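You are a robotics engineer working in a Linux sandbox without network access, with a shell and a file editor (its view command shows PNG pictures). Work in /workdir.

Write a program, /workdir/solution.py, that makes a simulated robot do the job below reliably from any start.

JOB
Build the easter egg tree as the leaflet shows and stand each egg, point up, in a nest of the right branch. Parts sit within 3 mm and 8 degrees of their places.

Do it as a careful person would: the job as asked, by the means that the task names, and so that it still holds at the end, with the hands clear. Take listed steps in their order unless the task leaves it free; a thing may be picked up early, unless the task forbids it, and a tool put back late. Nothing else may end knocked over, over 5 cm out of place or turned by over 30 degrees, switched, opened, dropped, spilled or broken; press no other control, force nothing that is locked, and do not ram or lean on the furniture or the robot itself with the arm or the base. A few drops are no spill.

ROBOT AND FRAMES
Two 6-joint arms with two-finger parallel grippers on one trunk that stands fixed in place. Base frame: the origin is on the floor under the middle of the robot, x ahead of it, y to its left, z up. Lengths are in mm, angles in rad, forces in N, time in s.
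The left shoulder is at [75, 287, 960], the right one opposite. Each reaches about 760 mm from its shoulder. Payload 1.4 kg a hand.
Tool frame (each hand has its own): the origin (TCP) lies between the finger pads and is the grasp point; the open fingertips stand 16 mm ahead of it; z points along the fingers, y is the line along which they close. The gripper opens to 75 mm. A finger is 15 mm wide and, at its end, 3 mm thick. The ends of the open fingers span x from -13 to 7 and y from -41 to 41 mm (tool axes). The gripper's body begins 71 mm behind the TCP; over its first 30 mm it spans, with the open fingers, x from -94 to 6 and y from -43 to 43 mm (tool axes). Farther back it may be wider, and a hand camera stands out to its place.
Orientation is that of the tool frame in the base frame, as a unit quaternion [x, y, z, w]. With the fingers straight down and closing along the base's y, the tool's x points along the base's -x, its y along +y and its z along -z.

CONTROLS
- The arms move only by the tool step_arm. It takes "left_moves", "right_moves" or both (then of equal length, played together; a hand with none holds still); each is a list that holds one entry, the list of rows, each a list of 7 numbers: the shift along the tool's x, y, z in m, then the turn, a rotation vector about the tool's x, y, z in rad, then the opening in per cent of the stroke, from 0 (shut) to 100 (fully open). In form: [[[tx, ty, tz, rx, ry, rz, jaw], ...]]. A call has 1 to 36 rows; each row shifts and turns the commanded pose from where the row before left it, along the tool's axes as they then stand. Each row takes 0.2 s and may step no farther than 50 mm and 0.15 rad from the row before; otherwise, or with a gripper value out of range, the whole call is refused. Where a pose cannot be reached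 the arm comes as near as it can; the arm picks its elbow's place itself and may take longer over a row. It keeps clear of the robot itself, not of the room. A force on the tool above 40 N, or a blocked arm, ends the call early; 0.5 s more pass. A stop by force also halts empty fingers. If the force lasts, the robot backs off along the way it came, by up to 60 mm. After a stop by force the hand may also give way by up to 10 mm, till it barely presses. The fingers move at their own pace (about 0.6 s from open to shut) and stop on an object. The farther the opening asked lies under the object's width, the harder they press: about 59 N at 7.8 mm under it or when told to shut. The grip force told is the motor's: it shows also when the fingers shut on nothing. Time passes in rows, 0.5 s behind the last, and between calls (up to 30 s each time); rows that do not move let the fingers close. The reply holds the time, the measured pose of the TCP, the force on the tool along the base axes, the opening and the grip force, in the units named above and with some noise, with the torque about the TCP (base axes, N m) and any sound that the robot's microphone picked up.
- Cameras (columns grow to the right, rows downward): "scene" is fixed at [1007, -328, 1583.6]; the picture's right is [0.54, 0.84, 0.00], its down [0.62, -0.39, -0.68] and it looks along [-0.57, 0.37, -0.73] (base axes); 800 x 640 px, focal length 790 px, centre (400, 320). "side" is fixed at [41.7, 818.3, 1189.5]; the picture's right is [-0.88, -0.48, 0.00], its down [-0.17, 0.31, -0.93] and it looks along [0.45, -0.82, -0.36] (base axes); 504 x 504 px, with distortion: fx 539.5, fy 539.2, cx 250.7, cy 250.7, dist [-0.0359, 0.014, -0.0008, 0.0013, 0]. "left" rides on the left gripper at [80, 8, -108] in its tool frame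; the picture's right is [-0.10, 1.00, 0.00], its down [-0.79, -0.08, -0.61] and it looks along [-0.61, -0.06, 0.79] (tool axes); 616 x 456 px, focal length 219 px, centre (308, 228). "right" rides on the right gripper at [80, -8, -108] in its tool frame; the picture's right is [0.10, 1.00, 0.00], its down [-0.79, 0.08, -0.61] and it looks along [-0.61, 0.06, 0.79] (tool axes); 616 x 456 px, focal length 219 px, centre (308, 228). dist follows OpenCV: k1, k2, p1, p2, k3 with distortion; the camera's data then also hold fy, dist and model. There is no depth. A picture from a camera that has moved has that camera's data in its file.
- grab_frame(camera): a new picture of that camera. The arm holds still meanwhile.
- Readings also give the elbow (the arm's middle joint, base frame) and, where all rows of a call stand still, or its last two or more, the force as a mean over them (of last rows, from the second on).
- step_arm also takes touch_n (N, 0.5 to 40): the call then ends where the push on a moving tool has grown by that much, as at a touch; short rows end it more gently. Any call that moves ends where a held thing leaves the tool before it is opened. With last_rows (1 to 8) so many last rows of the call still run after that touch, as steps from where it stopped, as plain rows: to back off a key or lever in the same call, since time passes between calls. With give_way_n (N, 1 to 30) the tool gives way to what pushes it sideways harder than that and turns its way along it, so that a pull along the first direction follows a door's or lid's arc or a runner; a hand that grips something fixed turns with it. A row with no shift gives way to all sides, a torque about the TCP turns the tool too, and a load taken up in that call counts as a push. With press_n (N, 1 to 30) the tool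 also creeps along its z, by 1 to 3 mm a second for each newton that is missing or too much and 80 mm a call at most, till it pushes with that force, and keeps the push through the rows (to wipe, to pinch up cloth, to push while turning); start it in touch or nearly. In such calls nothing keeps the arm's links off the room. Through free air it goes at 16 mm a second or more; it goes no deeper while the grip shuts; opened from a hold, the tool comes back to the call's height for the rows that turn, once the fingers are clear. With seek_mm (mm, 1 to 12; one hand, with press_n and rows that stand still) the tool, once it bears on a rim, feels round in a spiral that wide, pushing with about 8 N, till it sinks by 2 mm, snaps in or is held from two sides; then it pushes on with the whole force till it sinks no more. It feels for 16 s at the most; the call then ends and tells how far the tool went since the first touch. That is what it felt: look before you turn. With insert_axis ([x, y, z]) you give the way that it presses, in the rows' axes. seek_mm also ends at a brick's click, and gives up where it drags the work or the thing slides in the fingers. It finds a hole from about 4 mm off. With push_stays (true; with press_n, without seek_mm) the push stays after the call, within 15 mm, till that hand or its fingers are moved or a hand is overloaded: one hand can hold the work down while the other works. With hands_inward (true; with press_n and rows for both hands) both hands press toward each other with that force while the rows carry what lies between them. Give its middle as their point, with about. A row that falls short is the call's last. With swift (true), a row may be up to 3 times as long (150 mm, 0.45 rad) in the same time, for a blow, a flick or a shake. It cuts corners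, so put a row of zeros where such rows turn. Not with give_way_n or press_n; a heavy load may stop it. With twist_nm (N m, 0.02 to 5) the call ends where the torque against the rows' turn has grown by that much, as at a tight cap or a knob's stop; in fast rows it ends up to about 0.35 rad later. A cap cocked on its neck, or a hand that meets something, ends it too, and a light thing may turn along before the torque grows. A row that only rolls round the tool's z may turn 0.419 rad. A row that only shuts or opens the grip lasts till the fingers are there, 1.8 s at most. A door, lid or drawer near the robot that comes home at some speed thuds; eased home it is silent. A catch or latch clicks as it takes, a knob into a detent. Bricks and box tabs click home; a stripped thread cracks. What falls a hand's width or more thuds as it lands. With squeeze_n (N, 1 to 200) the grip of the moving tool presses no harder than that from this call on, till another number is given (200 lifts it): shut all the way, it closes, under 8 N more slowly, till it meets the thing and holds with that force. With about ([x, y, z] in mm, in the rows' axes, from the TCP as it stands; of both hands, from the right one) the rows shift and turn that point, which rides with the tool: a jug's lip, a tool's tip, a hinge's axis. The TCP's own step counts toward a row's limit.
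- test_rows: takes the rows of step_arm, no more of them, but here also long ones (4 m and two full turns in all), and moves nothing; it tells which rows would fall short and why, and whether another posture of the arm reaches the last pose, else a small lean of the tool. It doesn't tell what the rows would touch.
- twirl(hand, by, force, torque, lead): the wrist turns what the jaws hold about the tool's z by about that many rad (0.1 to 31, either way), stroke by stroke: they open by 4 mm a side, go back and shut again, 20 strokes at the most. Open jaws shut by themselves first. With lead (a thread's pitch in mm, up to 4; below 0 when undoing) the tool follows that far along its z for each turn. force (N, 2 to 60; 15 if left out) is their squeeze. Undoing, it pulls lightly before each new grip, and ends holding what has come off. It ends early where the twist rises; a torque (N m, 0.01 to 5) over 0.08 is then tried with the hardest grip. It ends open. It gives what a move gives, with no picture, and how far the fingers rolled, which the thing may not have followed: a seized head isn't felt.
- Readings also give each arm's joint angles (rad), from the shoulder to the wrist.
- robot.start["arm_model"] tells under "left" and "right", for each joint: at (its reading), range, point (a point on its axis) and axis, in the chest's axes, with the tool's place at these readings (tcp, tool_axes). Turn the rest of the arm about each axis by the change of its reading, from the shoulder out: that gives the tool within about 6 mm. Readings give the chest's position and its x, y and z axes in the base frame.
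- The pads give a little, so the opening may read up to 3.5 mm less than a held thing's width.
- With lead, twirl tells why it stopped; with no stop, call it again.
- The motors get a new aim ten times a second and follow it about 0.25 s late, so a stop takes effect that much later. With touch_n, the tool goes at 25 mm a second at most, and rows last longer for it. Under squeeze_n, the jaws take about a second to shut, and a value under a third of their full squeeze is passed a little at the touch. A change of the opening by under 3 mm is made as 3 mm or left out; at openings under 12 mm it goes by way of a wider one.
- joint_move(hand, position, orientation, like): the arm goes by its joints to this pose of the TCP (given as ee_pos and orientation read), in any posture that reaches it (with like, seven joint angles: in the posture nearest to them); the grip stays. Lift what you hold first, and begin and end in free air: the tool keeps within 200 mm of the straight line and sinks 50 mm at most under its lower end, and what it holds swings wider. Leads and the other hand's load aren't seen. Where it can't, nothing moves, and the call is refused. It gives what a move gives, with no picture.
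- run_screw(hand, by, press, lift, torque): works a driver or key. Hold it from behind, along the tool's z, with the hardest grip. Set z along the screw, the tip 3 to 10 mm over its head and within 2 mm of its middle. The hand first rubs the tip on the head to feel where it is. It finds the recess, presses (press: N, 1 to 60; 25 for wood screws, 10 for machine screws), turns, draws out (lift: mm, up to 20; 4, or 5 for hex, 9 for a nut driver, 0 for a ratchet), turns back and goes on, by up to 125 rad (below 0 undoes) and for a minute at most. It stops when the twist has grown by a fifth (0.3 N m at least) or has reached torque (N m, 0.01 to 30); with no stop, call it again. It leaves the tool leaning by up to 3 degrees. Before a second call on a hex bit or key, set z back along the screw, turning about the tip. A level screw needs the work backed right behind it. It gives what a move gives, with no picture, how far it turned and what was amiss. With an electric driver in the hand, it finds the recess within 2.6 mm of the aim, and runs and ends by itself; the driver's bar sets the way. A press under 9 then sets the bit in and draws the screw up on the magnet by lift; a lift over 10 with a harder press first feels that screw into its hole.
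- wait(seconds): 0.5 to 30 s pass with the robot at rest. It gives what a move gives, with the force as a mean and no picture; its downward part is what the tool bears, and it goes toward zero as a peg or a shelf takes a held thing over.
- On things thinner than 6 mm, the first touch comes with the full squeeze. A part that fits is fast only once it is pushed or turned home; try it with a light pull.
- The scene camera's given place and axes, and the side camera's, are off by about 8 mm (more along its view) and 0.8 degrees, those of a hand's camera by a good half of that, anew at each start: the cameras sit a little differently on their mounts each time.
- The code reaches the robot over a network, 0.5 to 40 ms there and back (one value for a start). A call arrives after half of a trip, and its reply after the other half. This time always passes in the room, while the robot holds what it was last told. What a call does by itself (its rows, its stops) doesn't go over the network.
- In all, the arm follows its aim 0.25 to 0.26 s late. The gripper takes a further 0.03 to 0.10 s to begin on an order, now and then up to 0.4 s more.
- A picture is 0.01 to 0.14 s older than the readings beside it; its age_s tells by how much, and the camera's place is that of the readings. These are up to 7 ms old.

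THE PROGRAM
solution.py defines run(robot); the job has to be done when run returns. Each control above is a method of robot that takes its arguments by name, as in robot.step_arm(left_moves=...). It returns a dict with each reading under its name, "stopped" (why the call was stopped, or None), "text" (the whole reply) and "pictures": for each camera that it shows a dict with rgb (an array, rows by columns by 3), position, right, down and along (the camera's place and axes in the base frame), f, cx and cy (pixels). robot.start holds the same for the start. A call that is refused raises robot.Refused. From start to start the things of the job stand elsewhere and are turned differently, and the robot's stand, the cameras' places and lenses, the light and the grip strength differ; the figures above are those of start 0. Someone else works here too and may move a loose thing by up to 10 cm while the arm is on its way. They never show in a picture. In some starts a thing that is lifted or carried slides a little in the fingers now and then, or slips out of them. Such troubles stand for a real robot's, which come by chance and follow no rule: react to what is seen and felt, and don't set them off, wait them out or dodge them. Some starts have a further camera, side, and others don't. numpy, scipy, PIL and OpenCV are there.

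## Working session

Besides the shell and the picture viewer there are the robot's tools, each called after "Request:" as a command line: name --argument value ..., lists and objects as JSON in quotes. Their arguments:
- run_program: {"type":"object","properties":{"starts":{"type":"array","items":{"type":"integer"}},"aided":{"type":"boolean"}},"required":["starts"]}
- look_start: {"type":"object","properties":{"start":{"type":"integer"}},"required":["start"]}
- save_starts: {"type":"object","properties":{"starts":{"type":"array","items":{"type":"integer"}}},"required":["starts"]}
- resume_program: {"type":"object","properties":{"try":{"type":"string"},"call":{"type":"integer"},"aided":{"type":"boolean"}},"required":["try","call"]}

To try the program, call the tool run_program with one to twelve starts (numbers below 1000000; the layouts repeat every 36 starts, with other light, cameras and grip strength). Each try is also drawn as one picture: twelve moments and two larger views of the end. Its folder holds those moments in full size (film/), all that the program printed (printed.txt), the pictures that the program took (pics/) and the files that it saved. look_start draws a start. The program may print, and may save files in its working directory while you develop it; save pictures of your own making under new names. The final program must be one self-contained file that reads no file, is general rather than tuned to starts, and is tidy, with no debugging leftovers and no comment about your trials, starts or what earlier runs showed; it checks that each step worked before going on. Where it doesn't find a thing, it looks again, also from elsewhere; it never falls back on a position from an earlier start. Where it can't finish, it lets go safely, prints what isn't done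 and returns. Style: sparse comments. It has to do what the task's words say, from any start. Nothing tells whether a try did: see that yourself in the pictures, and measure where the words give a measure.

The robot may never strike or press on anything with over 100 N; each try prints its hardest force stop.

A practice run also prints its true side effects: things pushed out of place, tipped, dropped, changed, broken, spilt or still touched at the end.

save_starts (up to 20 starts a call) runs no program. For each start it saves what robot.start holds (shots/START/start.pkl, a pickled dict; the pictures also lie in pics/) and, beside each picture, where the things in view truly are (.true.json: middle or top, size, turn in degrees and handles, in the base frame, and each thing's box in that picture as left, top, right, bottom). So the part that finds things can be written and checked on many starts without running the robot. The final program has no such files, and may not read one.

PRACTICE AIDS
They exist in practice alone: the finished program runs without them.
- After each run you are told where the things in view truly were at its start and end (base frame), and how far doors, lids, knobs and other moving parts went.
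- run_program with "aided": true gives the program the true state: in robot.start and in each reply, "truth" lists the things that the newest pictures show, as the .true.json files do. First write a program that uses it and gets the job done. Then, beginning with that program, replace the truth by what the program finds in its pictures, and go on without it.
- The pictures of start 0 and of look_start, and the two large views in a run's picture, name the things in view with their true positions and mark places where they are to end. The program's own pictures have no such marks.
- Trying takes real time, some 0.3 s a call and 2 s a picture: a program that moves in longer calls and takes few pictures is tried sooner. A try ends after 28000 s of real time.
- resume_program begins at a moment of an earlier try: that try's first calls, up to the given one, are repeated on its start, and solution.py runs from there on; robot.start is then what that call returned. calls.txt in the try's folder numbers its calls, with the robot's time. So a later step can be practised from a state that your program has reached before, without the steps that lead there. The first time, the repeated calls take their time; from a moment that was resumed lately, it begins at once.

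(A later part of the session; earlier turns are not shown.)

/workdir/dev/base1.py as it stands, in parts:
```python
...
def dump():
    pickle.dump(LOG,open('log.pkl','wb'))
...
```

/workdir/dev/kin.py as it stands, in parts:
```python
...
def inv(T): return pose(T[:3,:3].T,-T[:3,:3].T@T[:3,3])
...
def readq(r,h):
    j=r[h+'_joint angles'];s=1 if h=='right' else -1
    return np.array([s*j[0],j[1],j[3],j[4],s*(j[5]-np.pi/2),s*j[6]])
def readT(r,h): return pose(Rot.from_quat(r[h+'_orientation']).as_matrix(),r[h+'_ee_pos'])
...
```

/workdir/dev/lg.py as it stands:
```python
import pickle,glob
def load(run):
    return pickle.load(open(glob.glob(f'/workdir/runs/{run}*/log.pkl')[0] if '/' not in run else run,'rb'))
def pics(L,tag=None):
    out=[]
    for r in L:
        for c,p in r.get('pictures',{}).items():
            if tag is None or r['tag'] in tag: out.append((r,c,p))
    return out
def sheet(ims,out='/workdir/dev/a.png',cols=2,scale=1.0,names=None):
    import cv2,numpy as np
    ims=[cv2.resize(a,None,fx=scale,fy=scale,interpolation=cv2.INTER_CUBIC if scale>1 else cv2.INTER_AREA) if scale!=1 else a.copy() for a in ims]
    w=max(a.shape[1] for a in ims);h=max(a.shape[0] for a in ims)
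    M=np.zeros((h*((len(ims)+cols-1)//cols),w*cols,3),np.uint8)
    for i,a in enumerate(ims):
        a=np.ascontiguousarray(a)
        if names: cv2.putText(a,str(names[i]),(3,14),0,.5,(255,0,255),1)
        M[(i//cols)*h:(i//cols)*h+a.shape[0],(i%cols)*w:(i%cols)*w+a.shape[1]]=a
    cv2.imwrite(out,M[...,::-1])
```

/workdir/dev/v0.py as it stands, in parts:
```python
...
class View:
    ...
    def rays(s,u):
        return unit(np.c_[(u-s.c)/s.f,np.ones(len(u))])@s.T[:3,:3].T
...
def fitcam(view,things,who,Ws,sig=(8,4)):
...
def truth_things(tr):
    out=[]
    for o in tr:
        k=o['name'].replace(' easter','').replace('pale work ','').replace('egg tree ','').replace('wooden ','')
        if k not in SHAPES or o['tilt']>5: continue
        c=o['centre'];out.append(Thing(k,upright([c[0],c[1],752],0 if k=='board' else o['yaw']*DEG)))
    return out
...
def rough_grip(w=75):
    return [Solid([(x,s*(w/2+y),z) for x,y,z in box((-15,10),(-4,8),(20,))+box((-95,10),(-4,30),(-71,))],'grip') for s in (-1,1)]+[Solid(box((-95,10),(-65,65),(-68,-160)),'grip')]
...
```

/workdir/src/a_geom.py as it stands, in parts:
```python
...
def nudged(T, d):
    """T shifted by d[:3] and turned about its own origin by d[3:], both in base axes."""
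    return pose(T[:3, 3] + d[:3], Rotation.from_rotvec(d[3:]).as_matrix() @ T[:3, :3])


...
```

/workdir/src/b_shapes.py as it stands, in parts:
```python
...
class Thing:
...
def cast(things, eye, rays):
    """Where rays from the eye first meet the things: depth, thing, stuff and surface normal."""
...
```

View /workdir/dev/a.png

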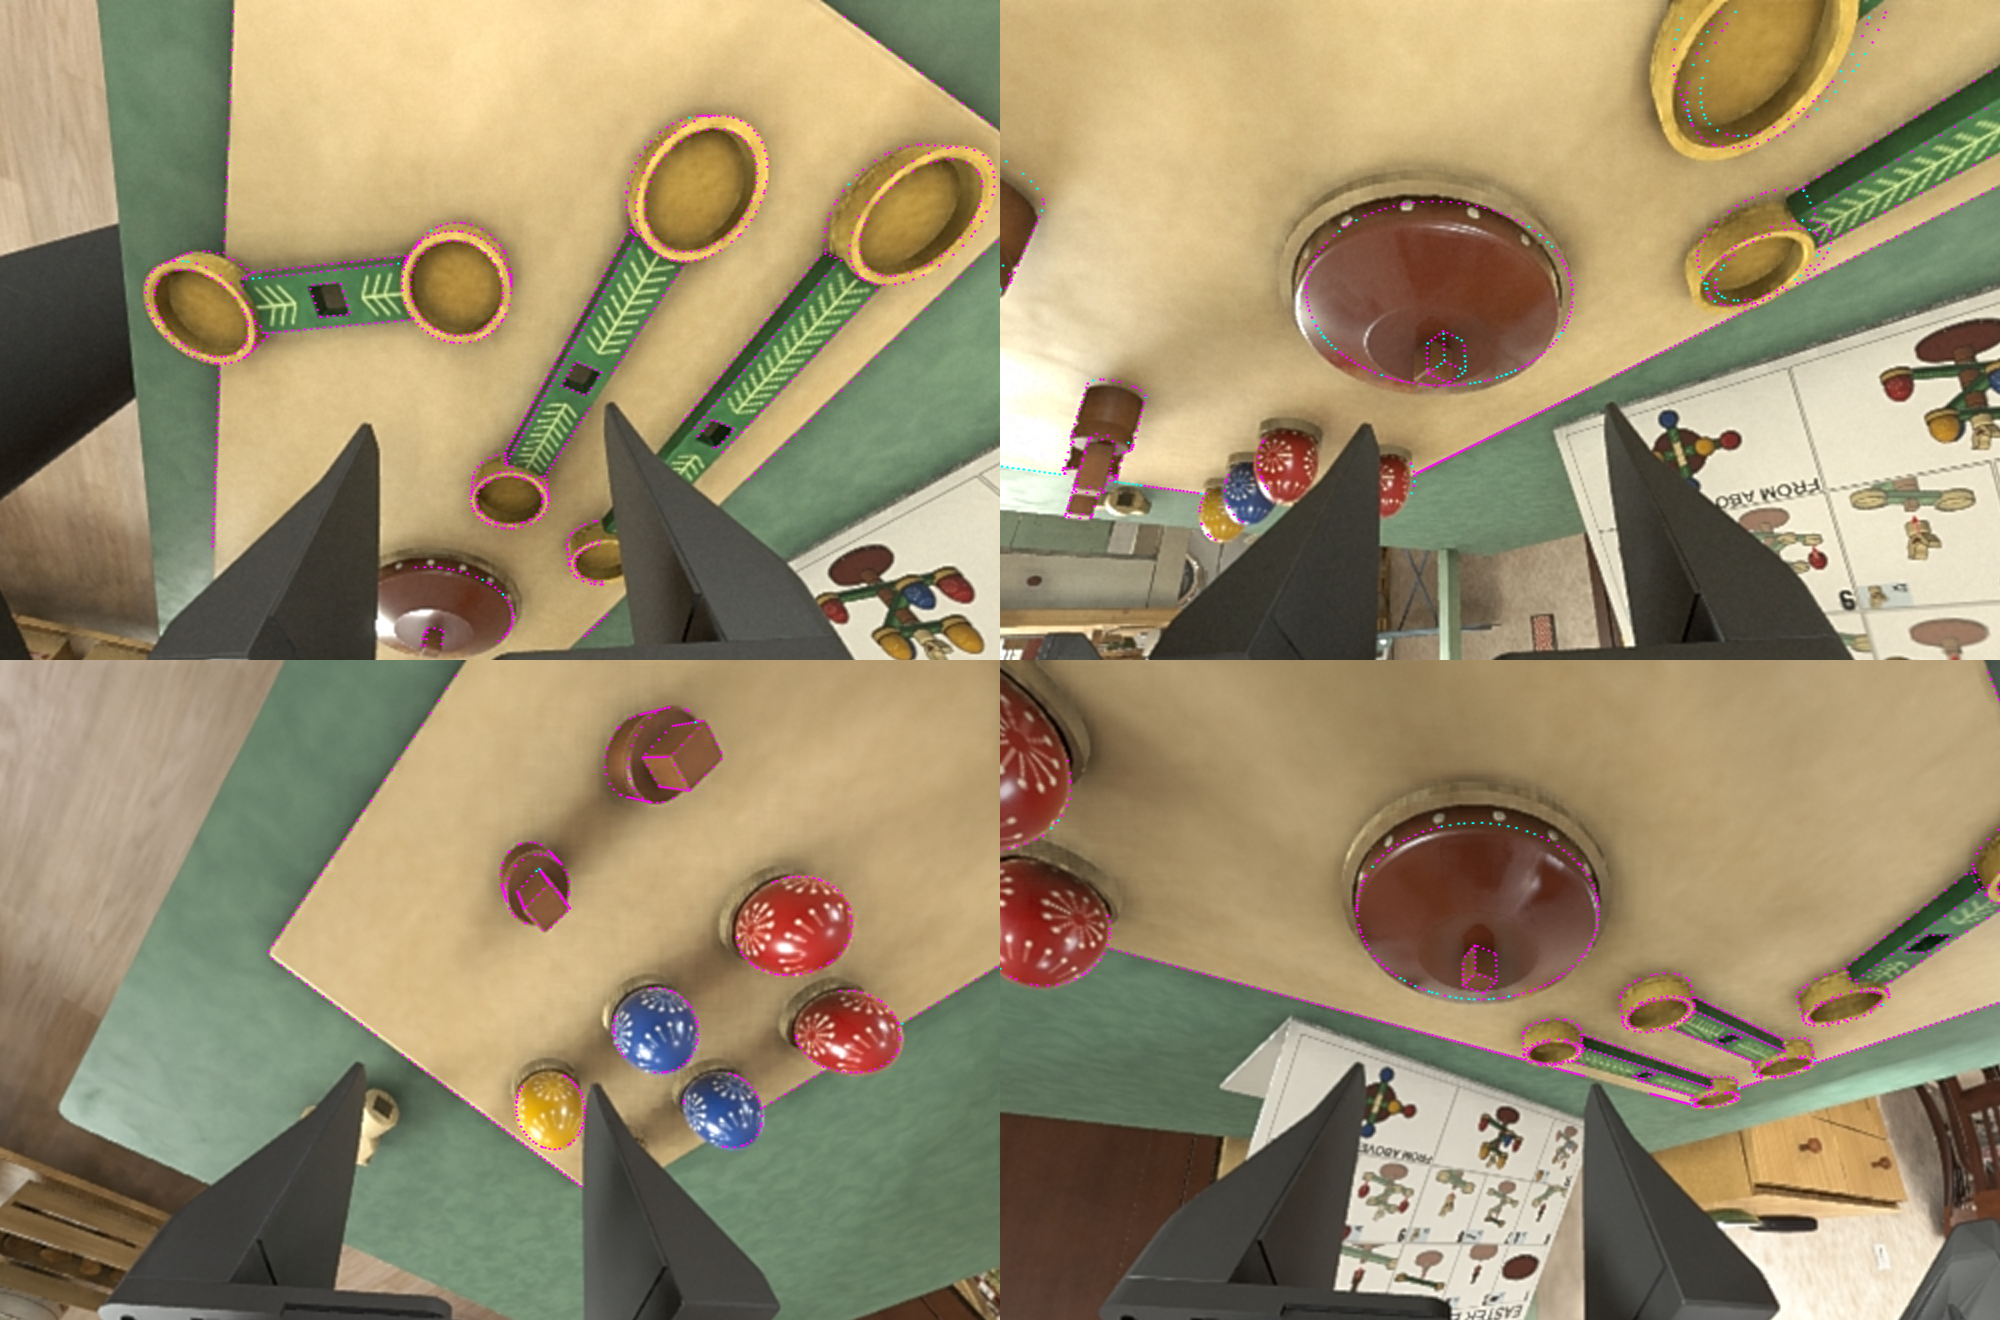

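```bash
cd /workdir/dev; cat > t3.py <<'E'
from v0 import *
import kin
# fit all start pictures of the hand cameras, gather colours
out=pickle.load(open('cams.pkl','rb'))
res=[]
for s in range(36):
    d=pickle.load(open(f'../shots/{s}/start.pkl','rb'))
    tr={}
    for c in ['scene','left','right','side']:
        for o in json.load(open(f'../shots/{s}/pics/000_{c}.true.json'))['things']: tr[(o['name'],tuple(o['centre']))]=o
    tr=list(tr.values());th=truth_things(tr);board=[t for t in th if t.kind=='board']
    for h in ('left','right','scene'):
        p=d['pictures'][h];v=View(p)
        if h!='scene': T=kin.readT(d,h);mount=inv(T)@v.T
        best=None
        for st in [nudged(v.T,np.r_[0,0,0,a,b,0]) for a in (-.05,0,.05) for b in (-.05,0,.05)] if h!='scene' else [v.T]:
            v.T=st
            for Ws,who in (((25,),board),((15,),board),((8,),board),((5,3,2),th)):
                g=[Thing('grip',v.T@inv(mount),rough_grip(75))] if h!='scene' else []
                E=fitcam(v,th+g,who,Ws,(8,4) if h!='scene' else (8,.8))
            q=((abs(E['r'])<.7)*E['w']).sum()/len(E['r'])
            if best is None or q>best[0]: best=(q,v.T,E)
        q,v.T,E=best
        res.append((s,h,'start',v.T,q,mount,T,kin.readq(d,h) if h!='scene' else None,p,75,tr))
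pickle.dump(res,open('cams0.pkl','wb'))
print([(r[0],r[1],round(r[4],2)) for r in res if r[4]<.45])
E
time python3 t3.py; cat > t4.py <<'E'
from v0 import *
import matplotlib
E
python3 -c "import matplotlib; print(matplotlib.__version__)"; pip list 2>/dev/null | head -40; which gcc g++ cc
```

```text
[(4, 'left', np.float64(0.38)), (5, 'right', np.float64(0.18)), (11, 'left', np.float64(0.41)), (17, 'right', np.float64(0.16)), (23, 'scene', np.float64(0.42)), (33, 'right', np.float64(0.2)), (35, 'scene', np.float64(0.36))]
real	0m36.153s
user	0m35.204s
sys	0m0.523s
Traceback (most recent call last):
  File "<string>", line 1, in <module>
    import matplotlib; print(matplotlib.__version__)
    ^^^^^^^^^^^^^^^^^
ModuleNotFoundError: No module named 'matplotlib'
which: no gcc in (/usr/local/sbin:/usr/local/bin:/usr/sbin:/usr/bin:/sbin:/bin)
which: no g++ in (/usr/local/sbin:/usr/local/bin:/usr/sbin:/usr/bin:/sbin:/bin)
which: no cc in (/usr/local/sbin:/usr/local/bin:/usr/sbin:/usr/bin:/sbin:/bin)
```

```bash
cd /workdir/dev; cat > t4.py <<'E'
from v0 import *
import kin
A=pickle.load(open('cams.pkl','rb'))+pickle.load(open('cams0.pkl','rb'))
names=['board','table','trunk','foot','branch','nest','red','blue','yellow']
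cols=dict(zip(names,[(200,170,120),(0,160,80),(140,70,20),(90,0,40),(0,255,0),(180,160,0),(255,0,0),(0,0,255),(255,230,0)]))
data=[]
for s,h,tag,T,q,mount,Tr,qq,p,w,tr in A:
    if q<.55 or h=='scene': continue
    v=View(p);v.T=T;th=truth_things(tr);B=[t for t in th if t.kind=='board'][0].T[:3,3]
    th+=[Thing('grip',v.T@inv(mount),rough_grip(w))]
    yy,xx=np.mgrid[0:456:2,0:616:2];u=np.c_[xx.ravel(),yy.ravel()].astype(float);rays=v.rays(u)
    d,o,st,n=cast(th,v.T[:3,3],rays)
    X=v.T[:3,3]+rays*((740-v.T[2,3])/np.minimum(rays[:,2],-1e-3))[:,None]-B
    st[(st=='table')&~((abs(X[:,0]-5)<185)&(abs(X[:,1])<450))]='x'
    st=st.reshape(yy.shape);img=v.img[::2,::2]
    px={k:img[ndimage.binary_erosion(st==k,iterations=1)] for k in names}
    data.append((s,h,tag,px))
pickle.dump(data,open('px.pkl','wb'))
def feat(c): 
    l=np.log(c+8);return np.stack([l[...,0]-l[...,1],l[...,1]-l[...,2],l.mean(-1)],-1)
for s,h,tag,px in data[:22]+[d for d in data if d[2]=='start'][8:40]:
    b=np.median(px['board'],0);t=np.median(px['table'],0)
    print(s,h,tag.ljust(8),b.round(),feat(b)[:2],t.round(),feat(t)-feat(b))
for k in names:
    med=[];sd=[]
    for s,h,tag,px in data:
        if len(px[k])<30: continue
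        f=feat(px[k])-feat(np.median(px['board'],0));m=np.median(f,0);med.append(m);sd.append((np.percentile(f,84,0)-np.percentile(f,16,0))/2)
    print(k,len(med),'mean',np.mean(med,0),'between',np.std(med,0),'min',np.min(med,0),'max',np.max(med,0),'within',np.mean(sd,0))
E
python3 t4.py
```

```text
2 left survey   [188. 164. 115.] [0.13 0.33] [102. 120.  96.] [-0.28 -0.13 -0.35]
2 left l1       [219. 192. 136.] [0.13 0.33] [112. 133. 104.] [-0.29 -0.1  -0.41]
2 left l2       [187. 163. 114.] [0.13 0.34] [ 99. 118.  93.] [-0.3  -0.12 -0.36]
2 left foot90   [202. 177. 124.] [0.13 0.34] [ 93. 113.  89.] [-0.31 -0.11 -0.49]
2 right start    [192. 167. 122.] [0.13 0.3 ] [100. 120. 100.] [-0.3  -0.13 -0.37]
2 right survey   [168. 146. 106.] [0.13 0.3 ] [ 86. 105.  85.] [-0.31 -0.11 -0.38]
2 right r1       [195. 170. 123.] [0.13 0.31] [ 97. 119.  97.] [-0.32 -0.11 -0.41]
2 right r2       [196. 170. 123.] [0.14 0.3 ] [108. 131. 108.] [-0.32 -0.12 -0.31]
2 right r3       [185. 161. 118.] [0.13 0.3 ] [ 93. 111.  93.] [-0.3  -0.13 -0.4 ]
2 right foot     [174. 151. 109.] [0.14 0.31] [ 92. 109.  93.] [-0.3  -0.16 -0.35]
2 right lying    [185. 161. 118.] [0.13 0.3 ] [ 99. 122.  98.] [-0.32 -0.09 -0.34]
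2 right lying    [183. 160. 118.] [0.13 0.29] [ 96. 118.  96.] [-0.32 -0.1  -0.37]
2 right birdside [182. 160. 118.] [0.12 0.29] [ 91. 111.  91.] [-0.31 -0.11 -0.41]
2 right shut     [164. 141. 102.] [0.14 0.31] [ 86. 105.  85.] [-0.32 -0.12 -0.35]
2 right 35       [172. 148. 107.] [0.14 0.31] [ 90. 110.  89.] [-0.32 -0.12 -0.35]
4 left survey   [210. 189. 147.] [0.1  0.24] [114. 142. 120.] [-0.31 -0.08 -0.35]
4 left l1       [206. 187. 146.] [0.09 0.24] [113. 142. 119.] [-0.3  -0.08 -0.34]
4 left l2       [187. 168. 126.] [0.1  0.27] [106. 133. 114.] [-0.31 -0.13 -0.29]
4 right survey   [195. 166. 121.] [0.15 0.3 ] [107. 123.  98.] [-0.28 -0.09 -0.35]
4 right r1       [219. 185. 132.] [0.16 0.32] [115. 133. 104.] [-0.3  -0.09 -0.38]
4 right r2       [188. 158. 114.] [0.16 0.31] [107. 124.  99.] [-0.3  -0.09 -0.3 ]
4 right r3       [226. 193. 142.] [0.15 0.29] [130. 147. 120.] [-0.27 -0.1  -0.32]
3 right start    [237. 197. 145.] [0.18 0.29] [132. 153. 124.] [-0.31 -0.1  -0.32]
6 right start    [198. 175. 130.] [0.12 0.28] [105. 128. 106.] [-0.3  -0.1  -0.36]
7 right start    [234. 193. 137.] [0.19 0.33] [122. 139. 108.] [-0.3  -0.09 -0.39]
8 right start    [218. 184. 135.] [0.17 0.29] [118. 135. 108.] [-0.3  -0.08 -0.36]
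10 right start    [202. 173. 123.] [0.15 0.32] [109. 129. 103.] [-0.31 -0.11 -0.34]
11 right start    [200. 168. 119.] [0.17 0.32] [ 99. 115.  90.] [-0.31 -0.09 -0.43]
13 right start    [230. 194. 101.] [0.17 0.62] [118. 135.  79.] [-0.29 -0.13 -0.4 ]
14 right start    [207. 184. 137.] [0.12 0.28] [109. 134. 111.] [-0.31 -0.1  -0.37]
15 left start    [254. 218. 161.] [0.15 0.29] [147. 164. 134.] [-0.25 -0.1  -0.32]
15 right start    [212. 178. 129.] [0.17 0.31] [115. 129. 102.] [-0.28 -0.09 -0.37]
16 left start    [232. 199. 149.] [0.15 0.28] [124. 143. 121.] [-0.28 -0.12 -0.37]
16 right start    [214. 178. 123.] [0.18 0.35] [114. 130.  97.] [-0.3  -0.08 -0.37]
18 right start    [212. 189. 139.] [0.11 0.29] [115. 142. 115.] [-0.32 -0.09 -0.35]
19 right start    [197. 171. 128.] [0.13 0.28] [111. 134. 112.] [-0.3  -0.11 -0.3 ]
20 right start    [221. 188. 134.] [0.15 0.32] [106. 123.  96.] [-0.29 -0.09 -0.47]
21 right start    [211. 181. 133.] [0.15 0.29] [104. 122.  99.] [-0.3  -0.1  -0.44]
24 left start    [212. 184. 132.] [0.14 0.32] [115. 135. 107.] [-0.29 -0.1  -0.35]
24 right start    [235. 206. 150.] [0.13 0.31] [125. 149. 121.] [-0.29 -0.11 -0.37]
25 right start    [194. 169. 124.] [0.13 0.29] [102. 122. 100.] [-0.3  -0.11 -0.37]
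26 left start    [186. 163. 123.] [0.12 0.27] [107. 127. 108.] [-0.29 -0.11 -0.29]
26 right start    [179. 156. 115.] [0.13 0.29] [100. 118. 100.] [-0.29 -0.13 -0.31]
27 left start    [194. 176. 128.] [0.09 0.3 ] [111. 134. 109.] [-0.27 -0.11 -0.31]
27 right start    [182. 160. 117.] [0.12 0.3 ] [ 87. 102.  84.] [-0.27 -0.11 -0.47]
28 right start    [157. 134.  94.] [0.15 0.33] [82. 96. 78.] [-0.3  -0.13 -0.37]
29 right start    [196. 158. 105.] [0.21 0.38] [107. 119.  91.] [-0.31 -0.13 -0.32]
30 left start    [242. 205. 139.] [0.16 0.37] [136. 154. 115.] [-0.28 -0.09 -0.34]
31 right start    [158. 134.  93.] [0.15 0.34] [86. 98. 75.] [-0.27 -0.1  -0.35]
32 right start    [236. 197. 137.] [0.17 0.35] [131. 152. 116.] [-0.31 -0.09 -0.32]
34 left start    [169. 141.  97.] [0.17 0.35] [ 95. 110.  85.] [-0.3  -0.11 -0.3 ]
34 right start    [171. 144.  99.] [0.16 0.35] [ 98. 115.  88.] [-0.3  -0.1  -0.28]
35 left start    [160. 141. 103.] [0.12 0.29] [ 89. 107.  89.] [-0.29 -0.11 -0.32]
35 right start    [204. 172. 121.] [0.16 0.34] [115. 135. 107.] [-0.3  -0.12 -0.29]
board 89 mean [-0. -0.  0.] between [0. 0. 0.] min [-0.01 -0.02 -0.  ] max [0.01 0.01 0.  ] within [0.02 0.03 0.11]
table 89 mean [-0.3  -0.11 -0.36] between [0.01 0.02 0.06] min [-0.33 -0.18 -0.51] max [-0.25 -0.05 -0.21] within [0.02 0.02 0.13]
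trunk 66 mean [ 0.24  0.12 -0.81] between [0.02 0.03 0.14] min [ 0.2   0.04 -1.19] max [ 0.28  0.18 -0.52] within [0.03 0.07 0.19]
foot 75 mean [ 0.24 -0.07 -0.66] between [0.05 0.05 0.14] min [ 0.13 -0.17 -1.01] max [ 0.36  0.09 -0.41] within [0.12 0.11 0.25]
branch 58 mean [-0.42  0.1  -0.49] between [0.03 0.05 0.1 ] min [-0.49 -0.18 -0.69] max [-0.33  0.17 -0.29] within [0.09 0.06 0.33]
nest 62 mean [ 0.07  0.37 -0.49] between [0.01 0.02 0.07] min [ 0.04  0.33 -0.63] max [ 0.1   0.41 -0.28] within [0.03 0.07 0.24]
red 63 mean [ 0.61 -0.12 -0.62] between [0.05 0.02 0.09] min [ 0.48 -0.17 -0.86] max [ 0.72 -0.06 -0.38] within [0.23 0.1  0.29]
blue 73 mean [-0.29 -0.61 -0.51] between [0.03 0.04 0.1 ] min [-0.38 -0.7  -0.75] max [-0.2  -0.47 -0.36] within [0.1  0.13 0.22]
yellow 66 mean [ 0.1   0.67 -0.33] between [0.03 0.09 0.13] min [ 0.    0.38 -0.62] max [ 0.14  0.86 -0.07] within [0.04 0.33 0.21]
```

```bash
cd /workdir/dev; python3 - <<'E'
from v0 import *
ims=[];names=[]
for s in range(36):
    d=pickle.load(open(f'../shots/{s}/start.pkl','rb'))
    for h in ('left','right'):
        ims.append(d['pictures'][h]['rgb'][60:330]);names.append(f'{s}{h[0]}')
sheet(ims,cols=8,scale=.4,names=names)
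E
```

```text
(no output)
```

View /workdir/dev/a.png

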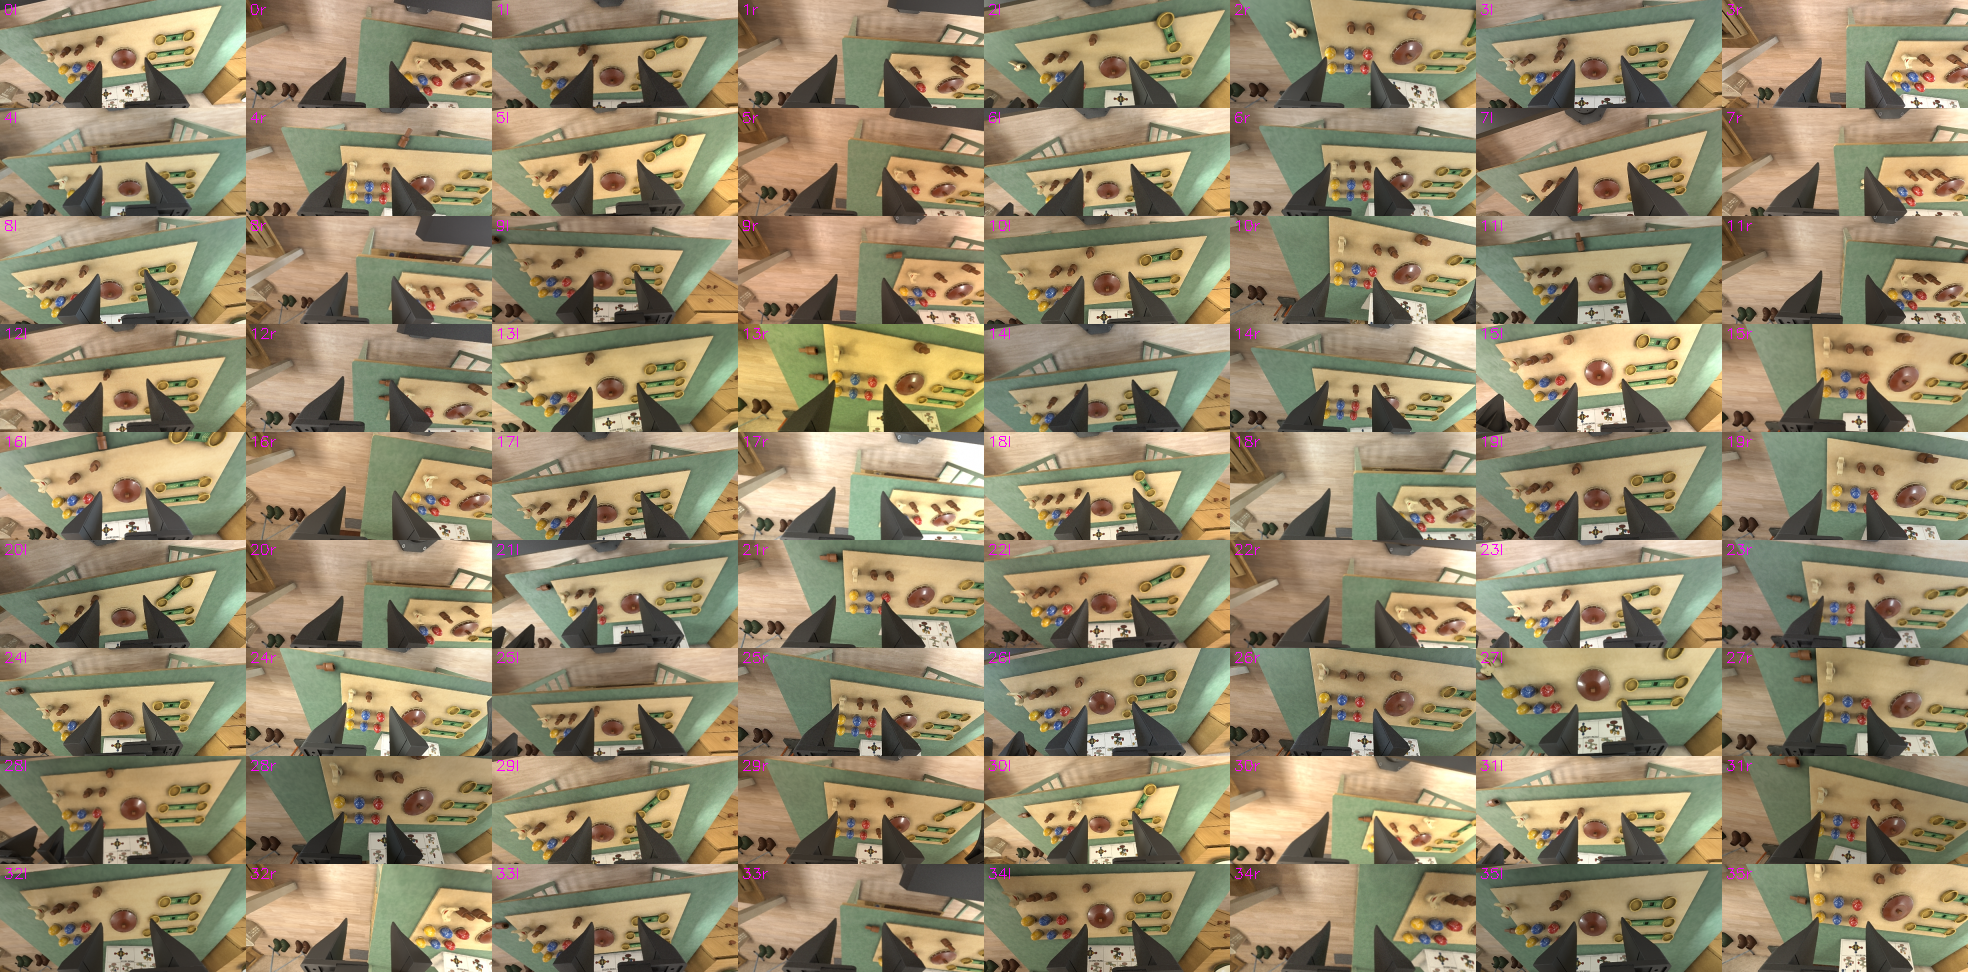

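```bash
cd /workdir/dev; python3 - <<'E'
from v0 import *
import kin
L=load('/workdir/runs/004_start2/log.pkl')
def g(a): return (255*(a/255.)**0.55).astype(np.uint8)
P={r['tag']:p for r,c,p in pics(L) if r['tag'].startswith('grip')}
ims=[cv2.resize(g(P[k]['rgb'][150:340,240:380]),None,fx=4,fy=4,interpolation=cv2.INTER_CUBIC) for k in P]
sheet(ims,cols=3,out='/workdir/dev/b.png')
M=np.mean([pickle.load(open(f'../shots/{s}/start.pkl','rb'))['pictures']['left']['rgb'] for s in range(36)],0)
a=g(pics(L,['l1'])[0][2]['rgb'])
a=cv2.resize(a[185:456,130:500],None,fx=4,fy=4,interpolation=cv2.INTER_CUBIC)
b=cv2.imread('/workdir/dev/b.png')[...,::-1]
o=np.zeros((a.shape[0]+b.shape[0],max(a.shape[1],b.shape[1]),3),np.uint8);o[:b.shape[0],:b.shape[1]]=b;o[b.shape[0]:,:a.shape[1]]=a
cv2.imwrite('a.png',o[...,::-1])
for r,c,p in pics(L,['grip_side','grip_front']):
    T=kin.readT(r,'left');Tr=[x for x in L if x['tag']=='model' and x['time']<=r['time']+9]
    print(r['tag'],p['position'],[x['right_ee_pos'] for x in Tr])
for r,c,p in pics(L,['l1','r1']): print(c,inv(kin.readT(r,c))@View(p).T)
E
```

```text
grip_side [337.4 248.1 932.7] [[330.9, -61.3, 900.9], [331.6, -94.0, 894.0]]
grip_front [337.5 247.8 932.1] [[330.9, -61.3, 900.9], [331.6, -94.0, 894.0]]
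right [[   0.1    -0.79   -0.61   81.08]
 [   1.      0.08    0.06   -7.6 ]
 [  -0.     -0.61    0.79 -107.  ]
 [   0.      0.      0.      1.  ]]
left [[  -0.1    -0.79   -0.61   79.92]
 [   1.     -0.08   -0.06    8.1 ]
 [   0.     -0.61    0.79 -107.46]
 [   0.      0.      0.      1.  ]]
```

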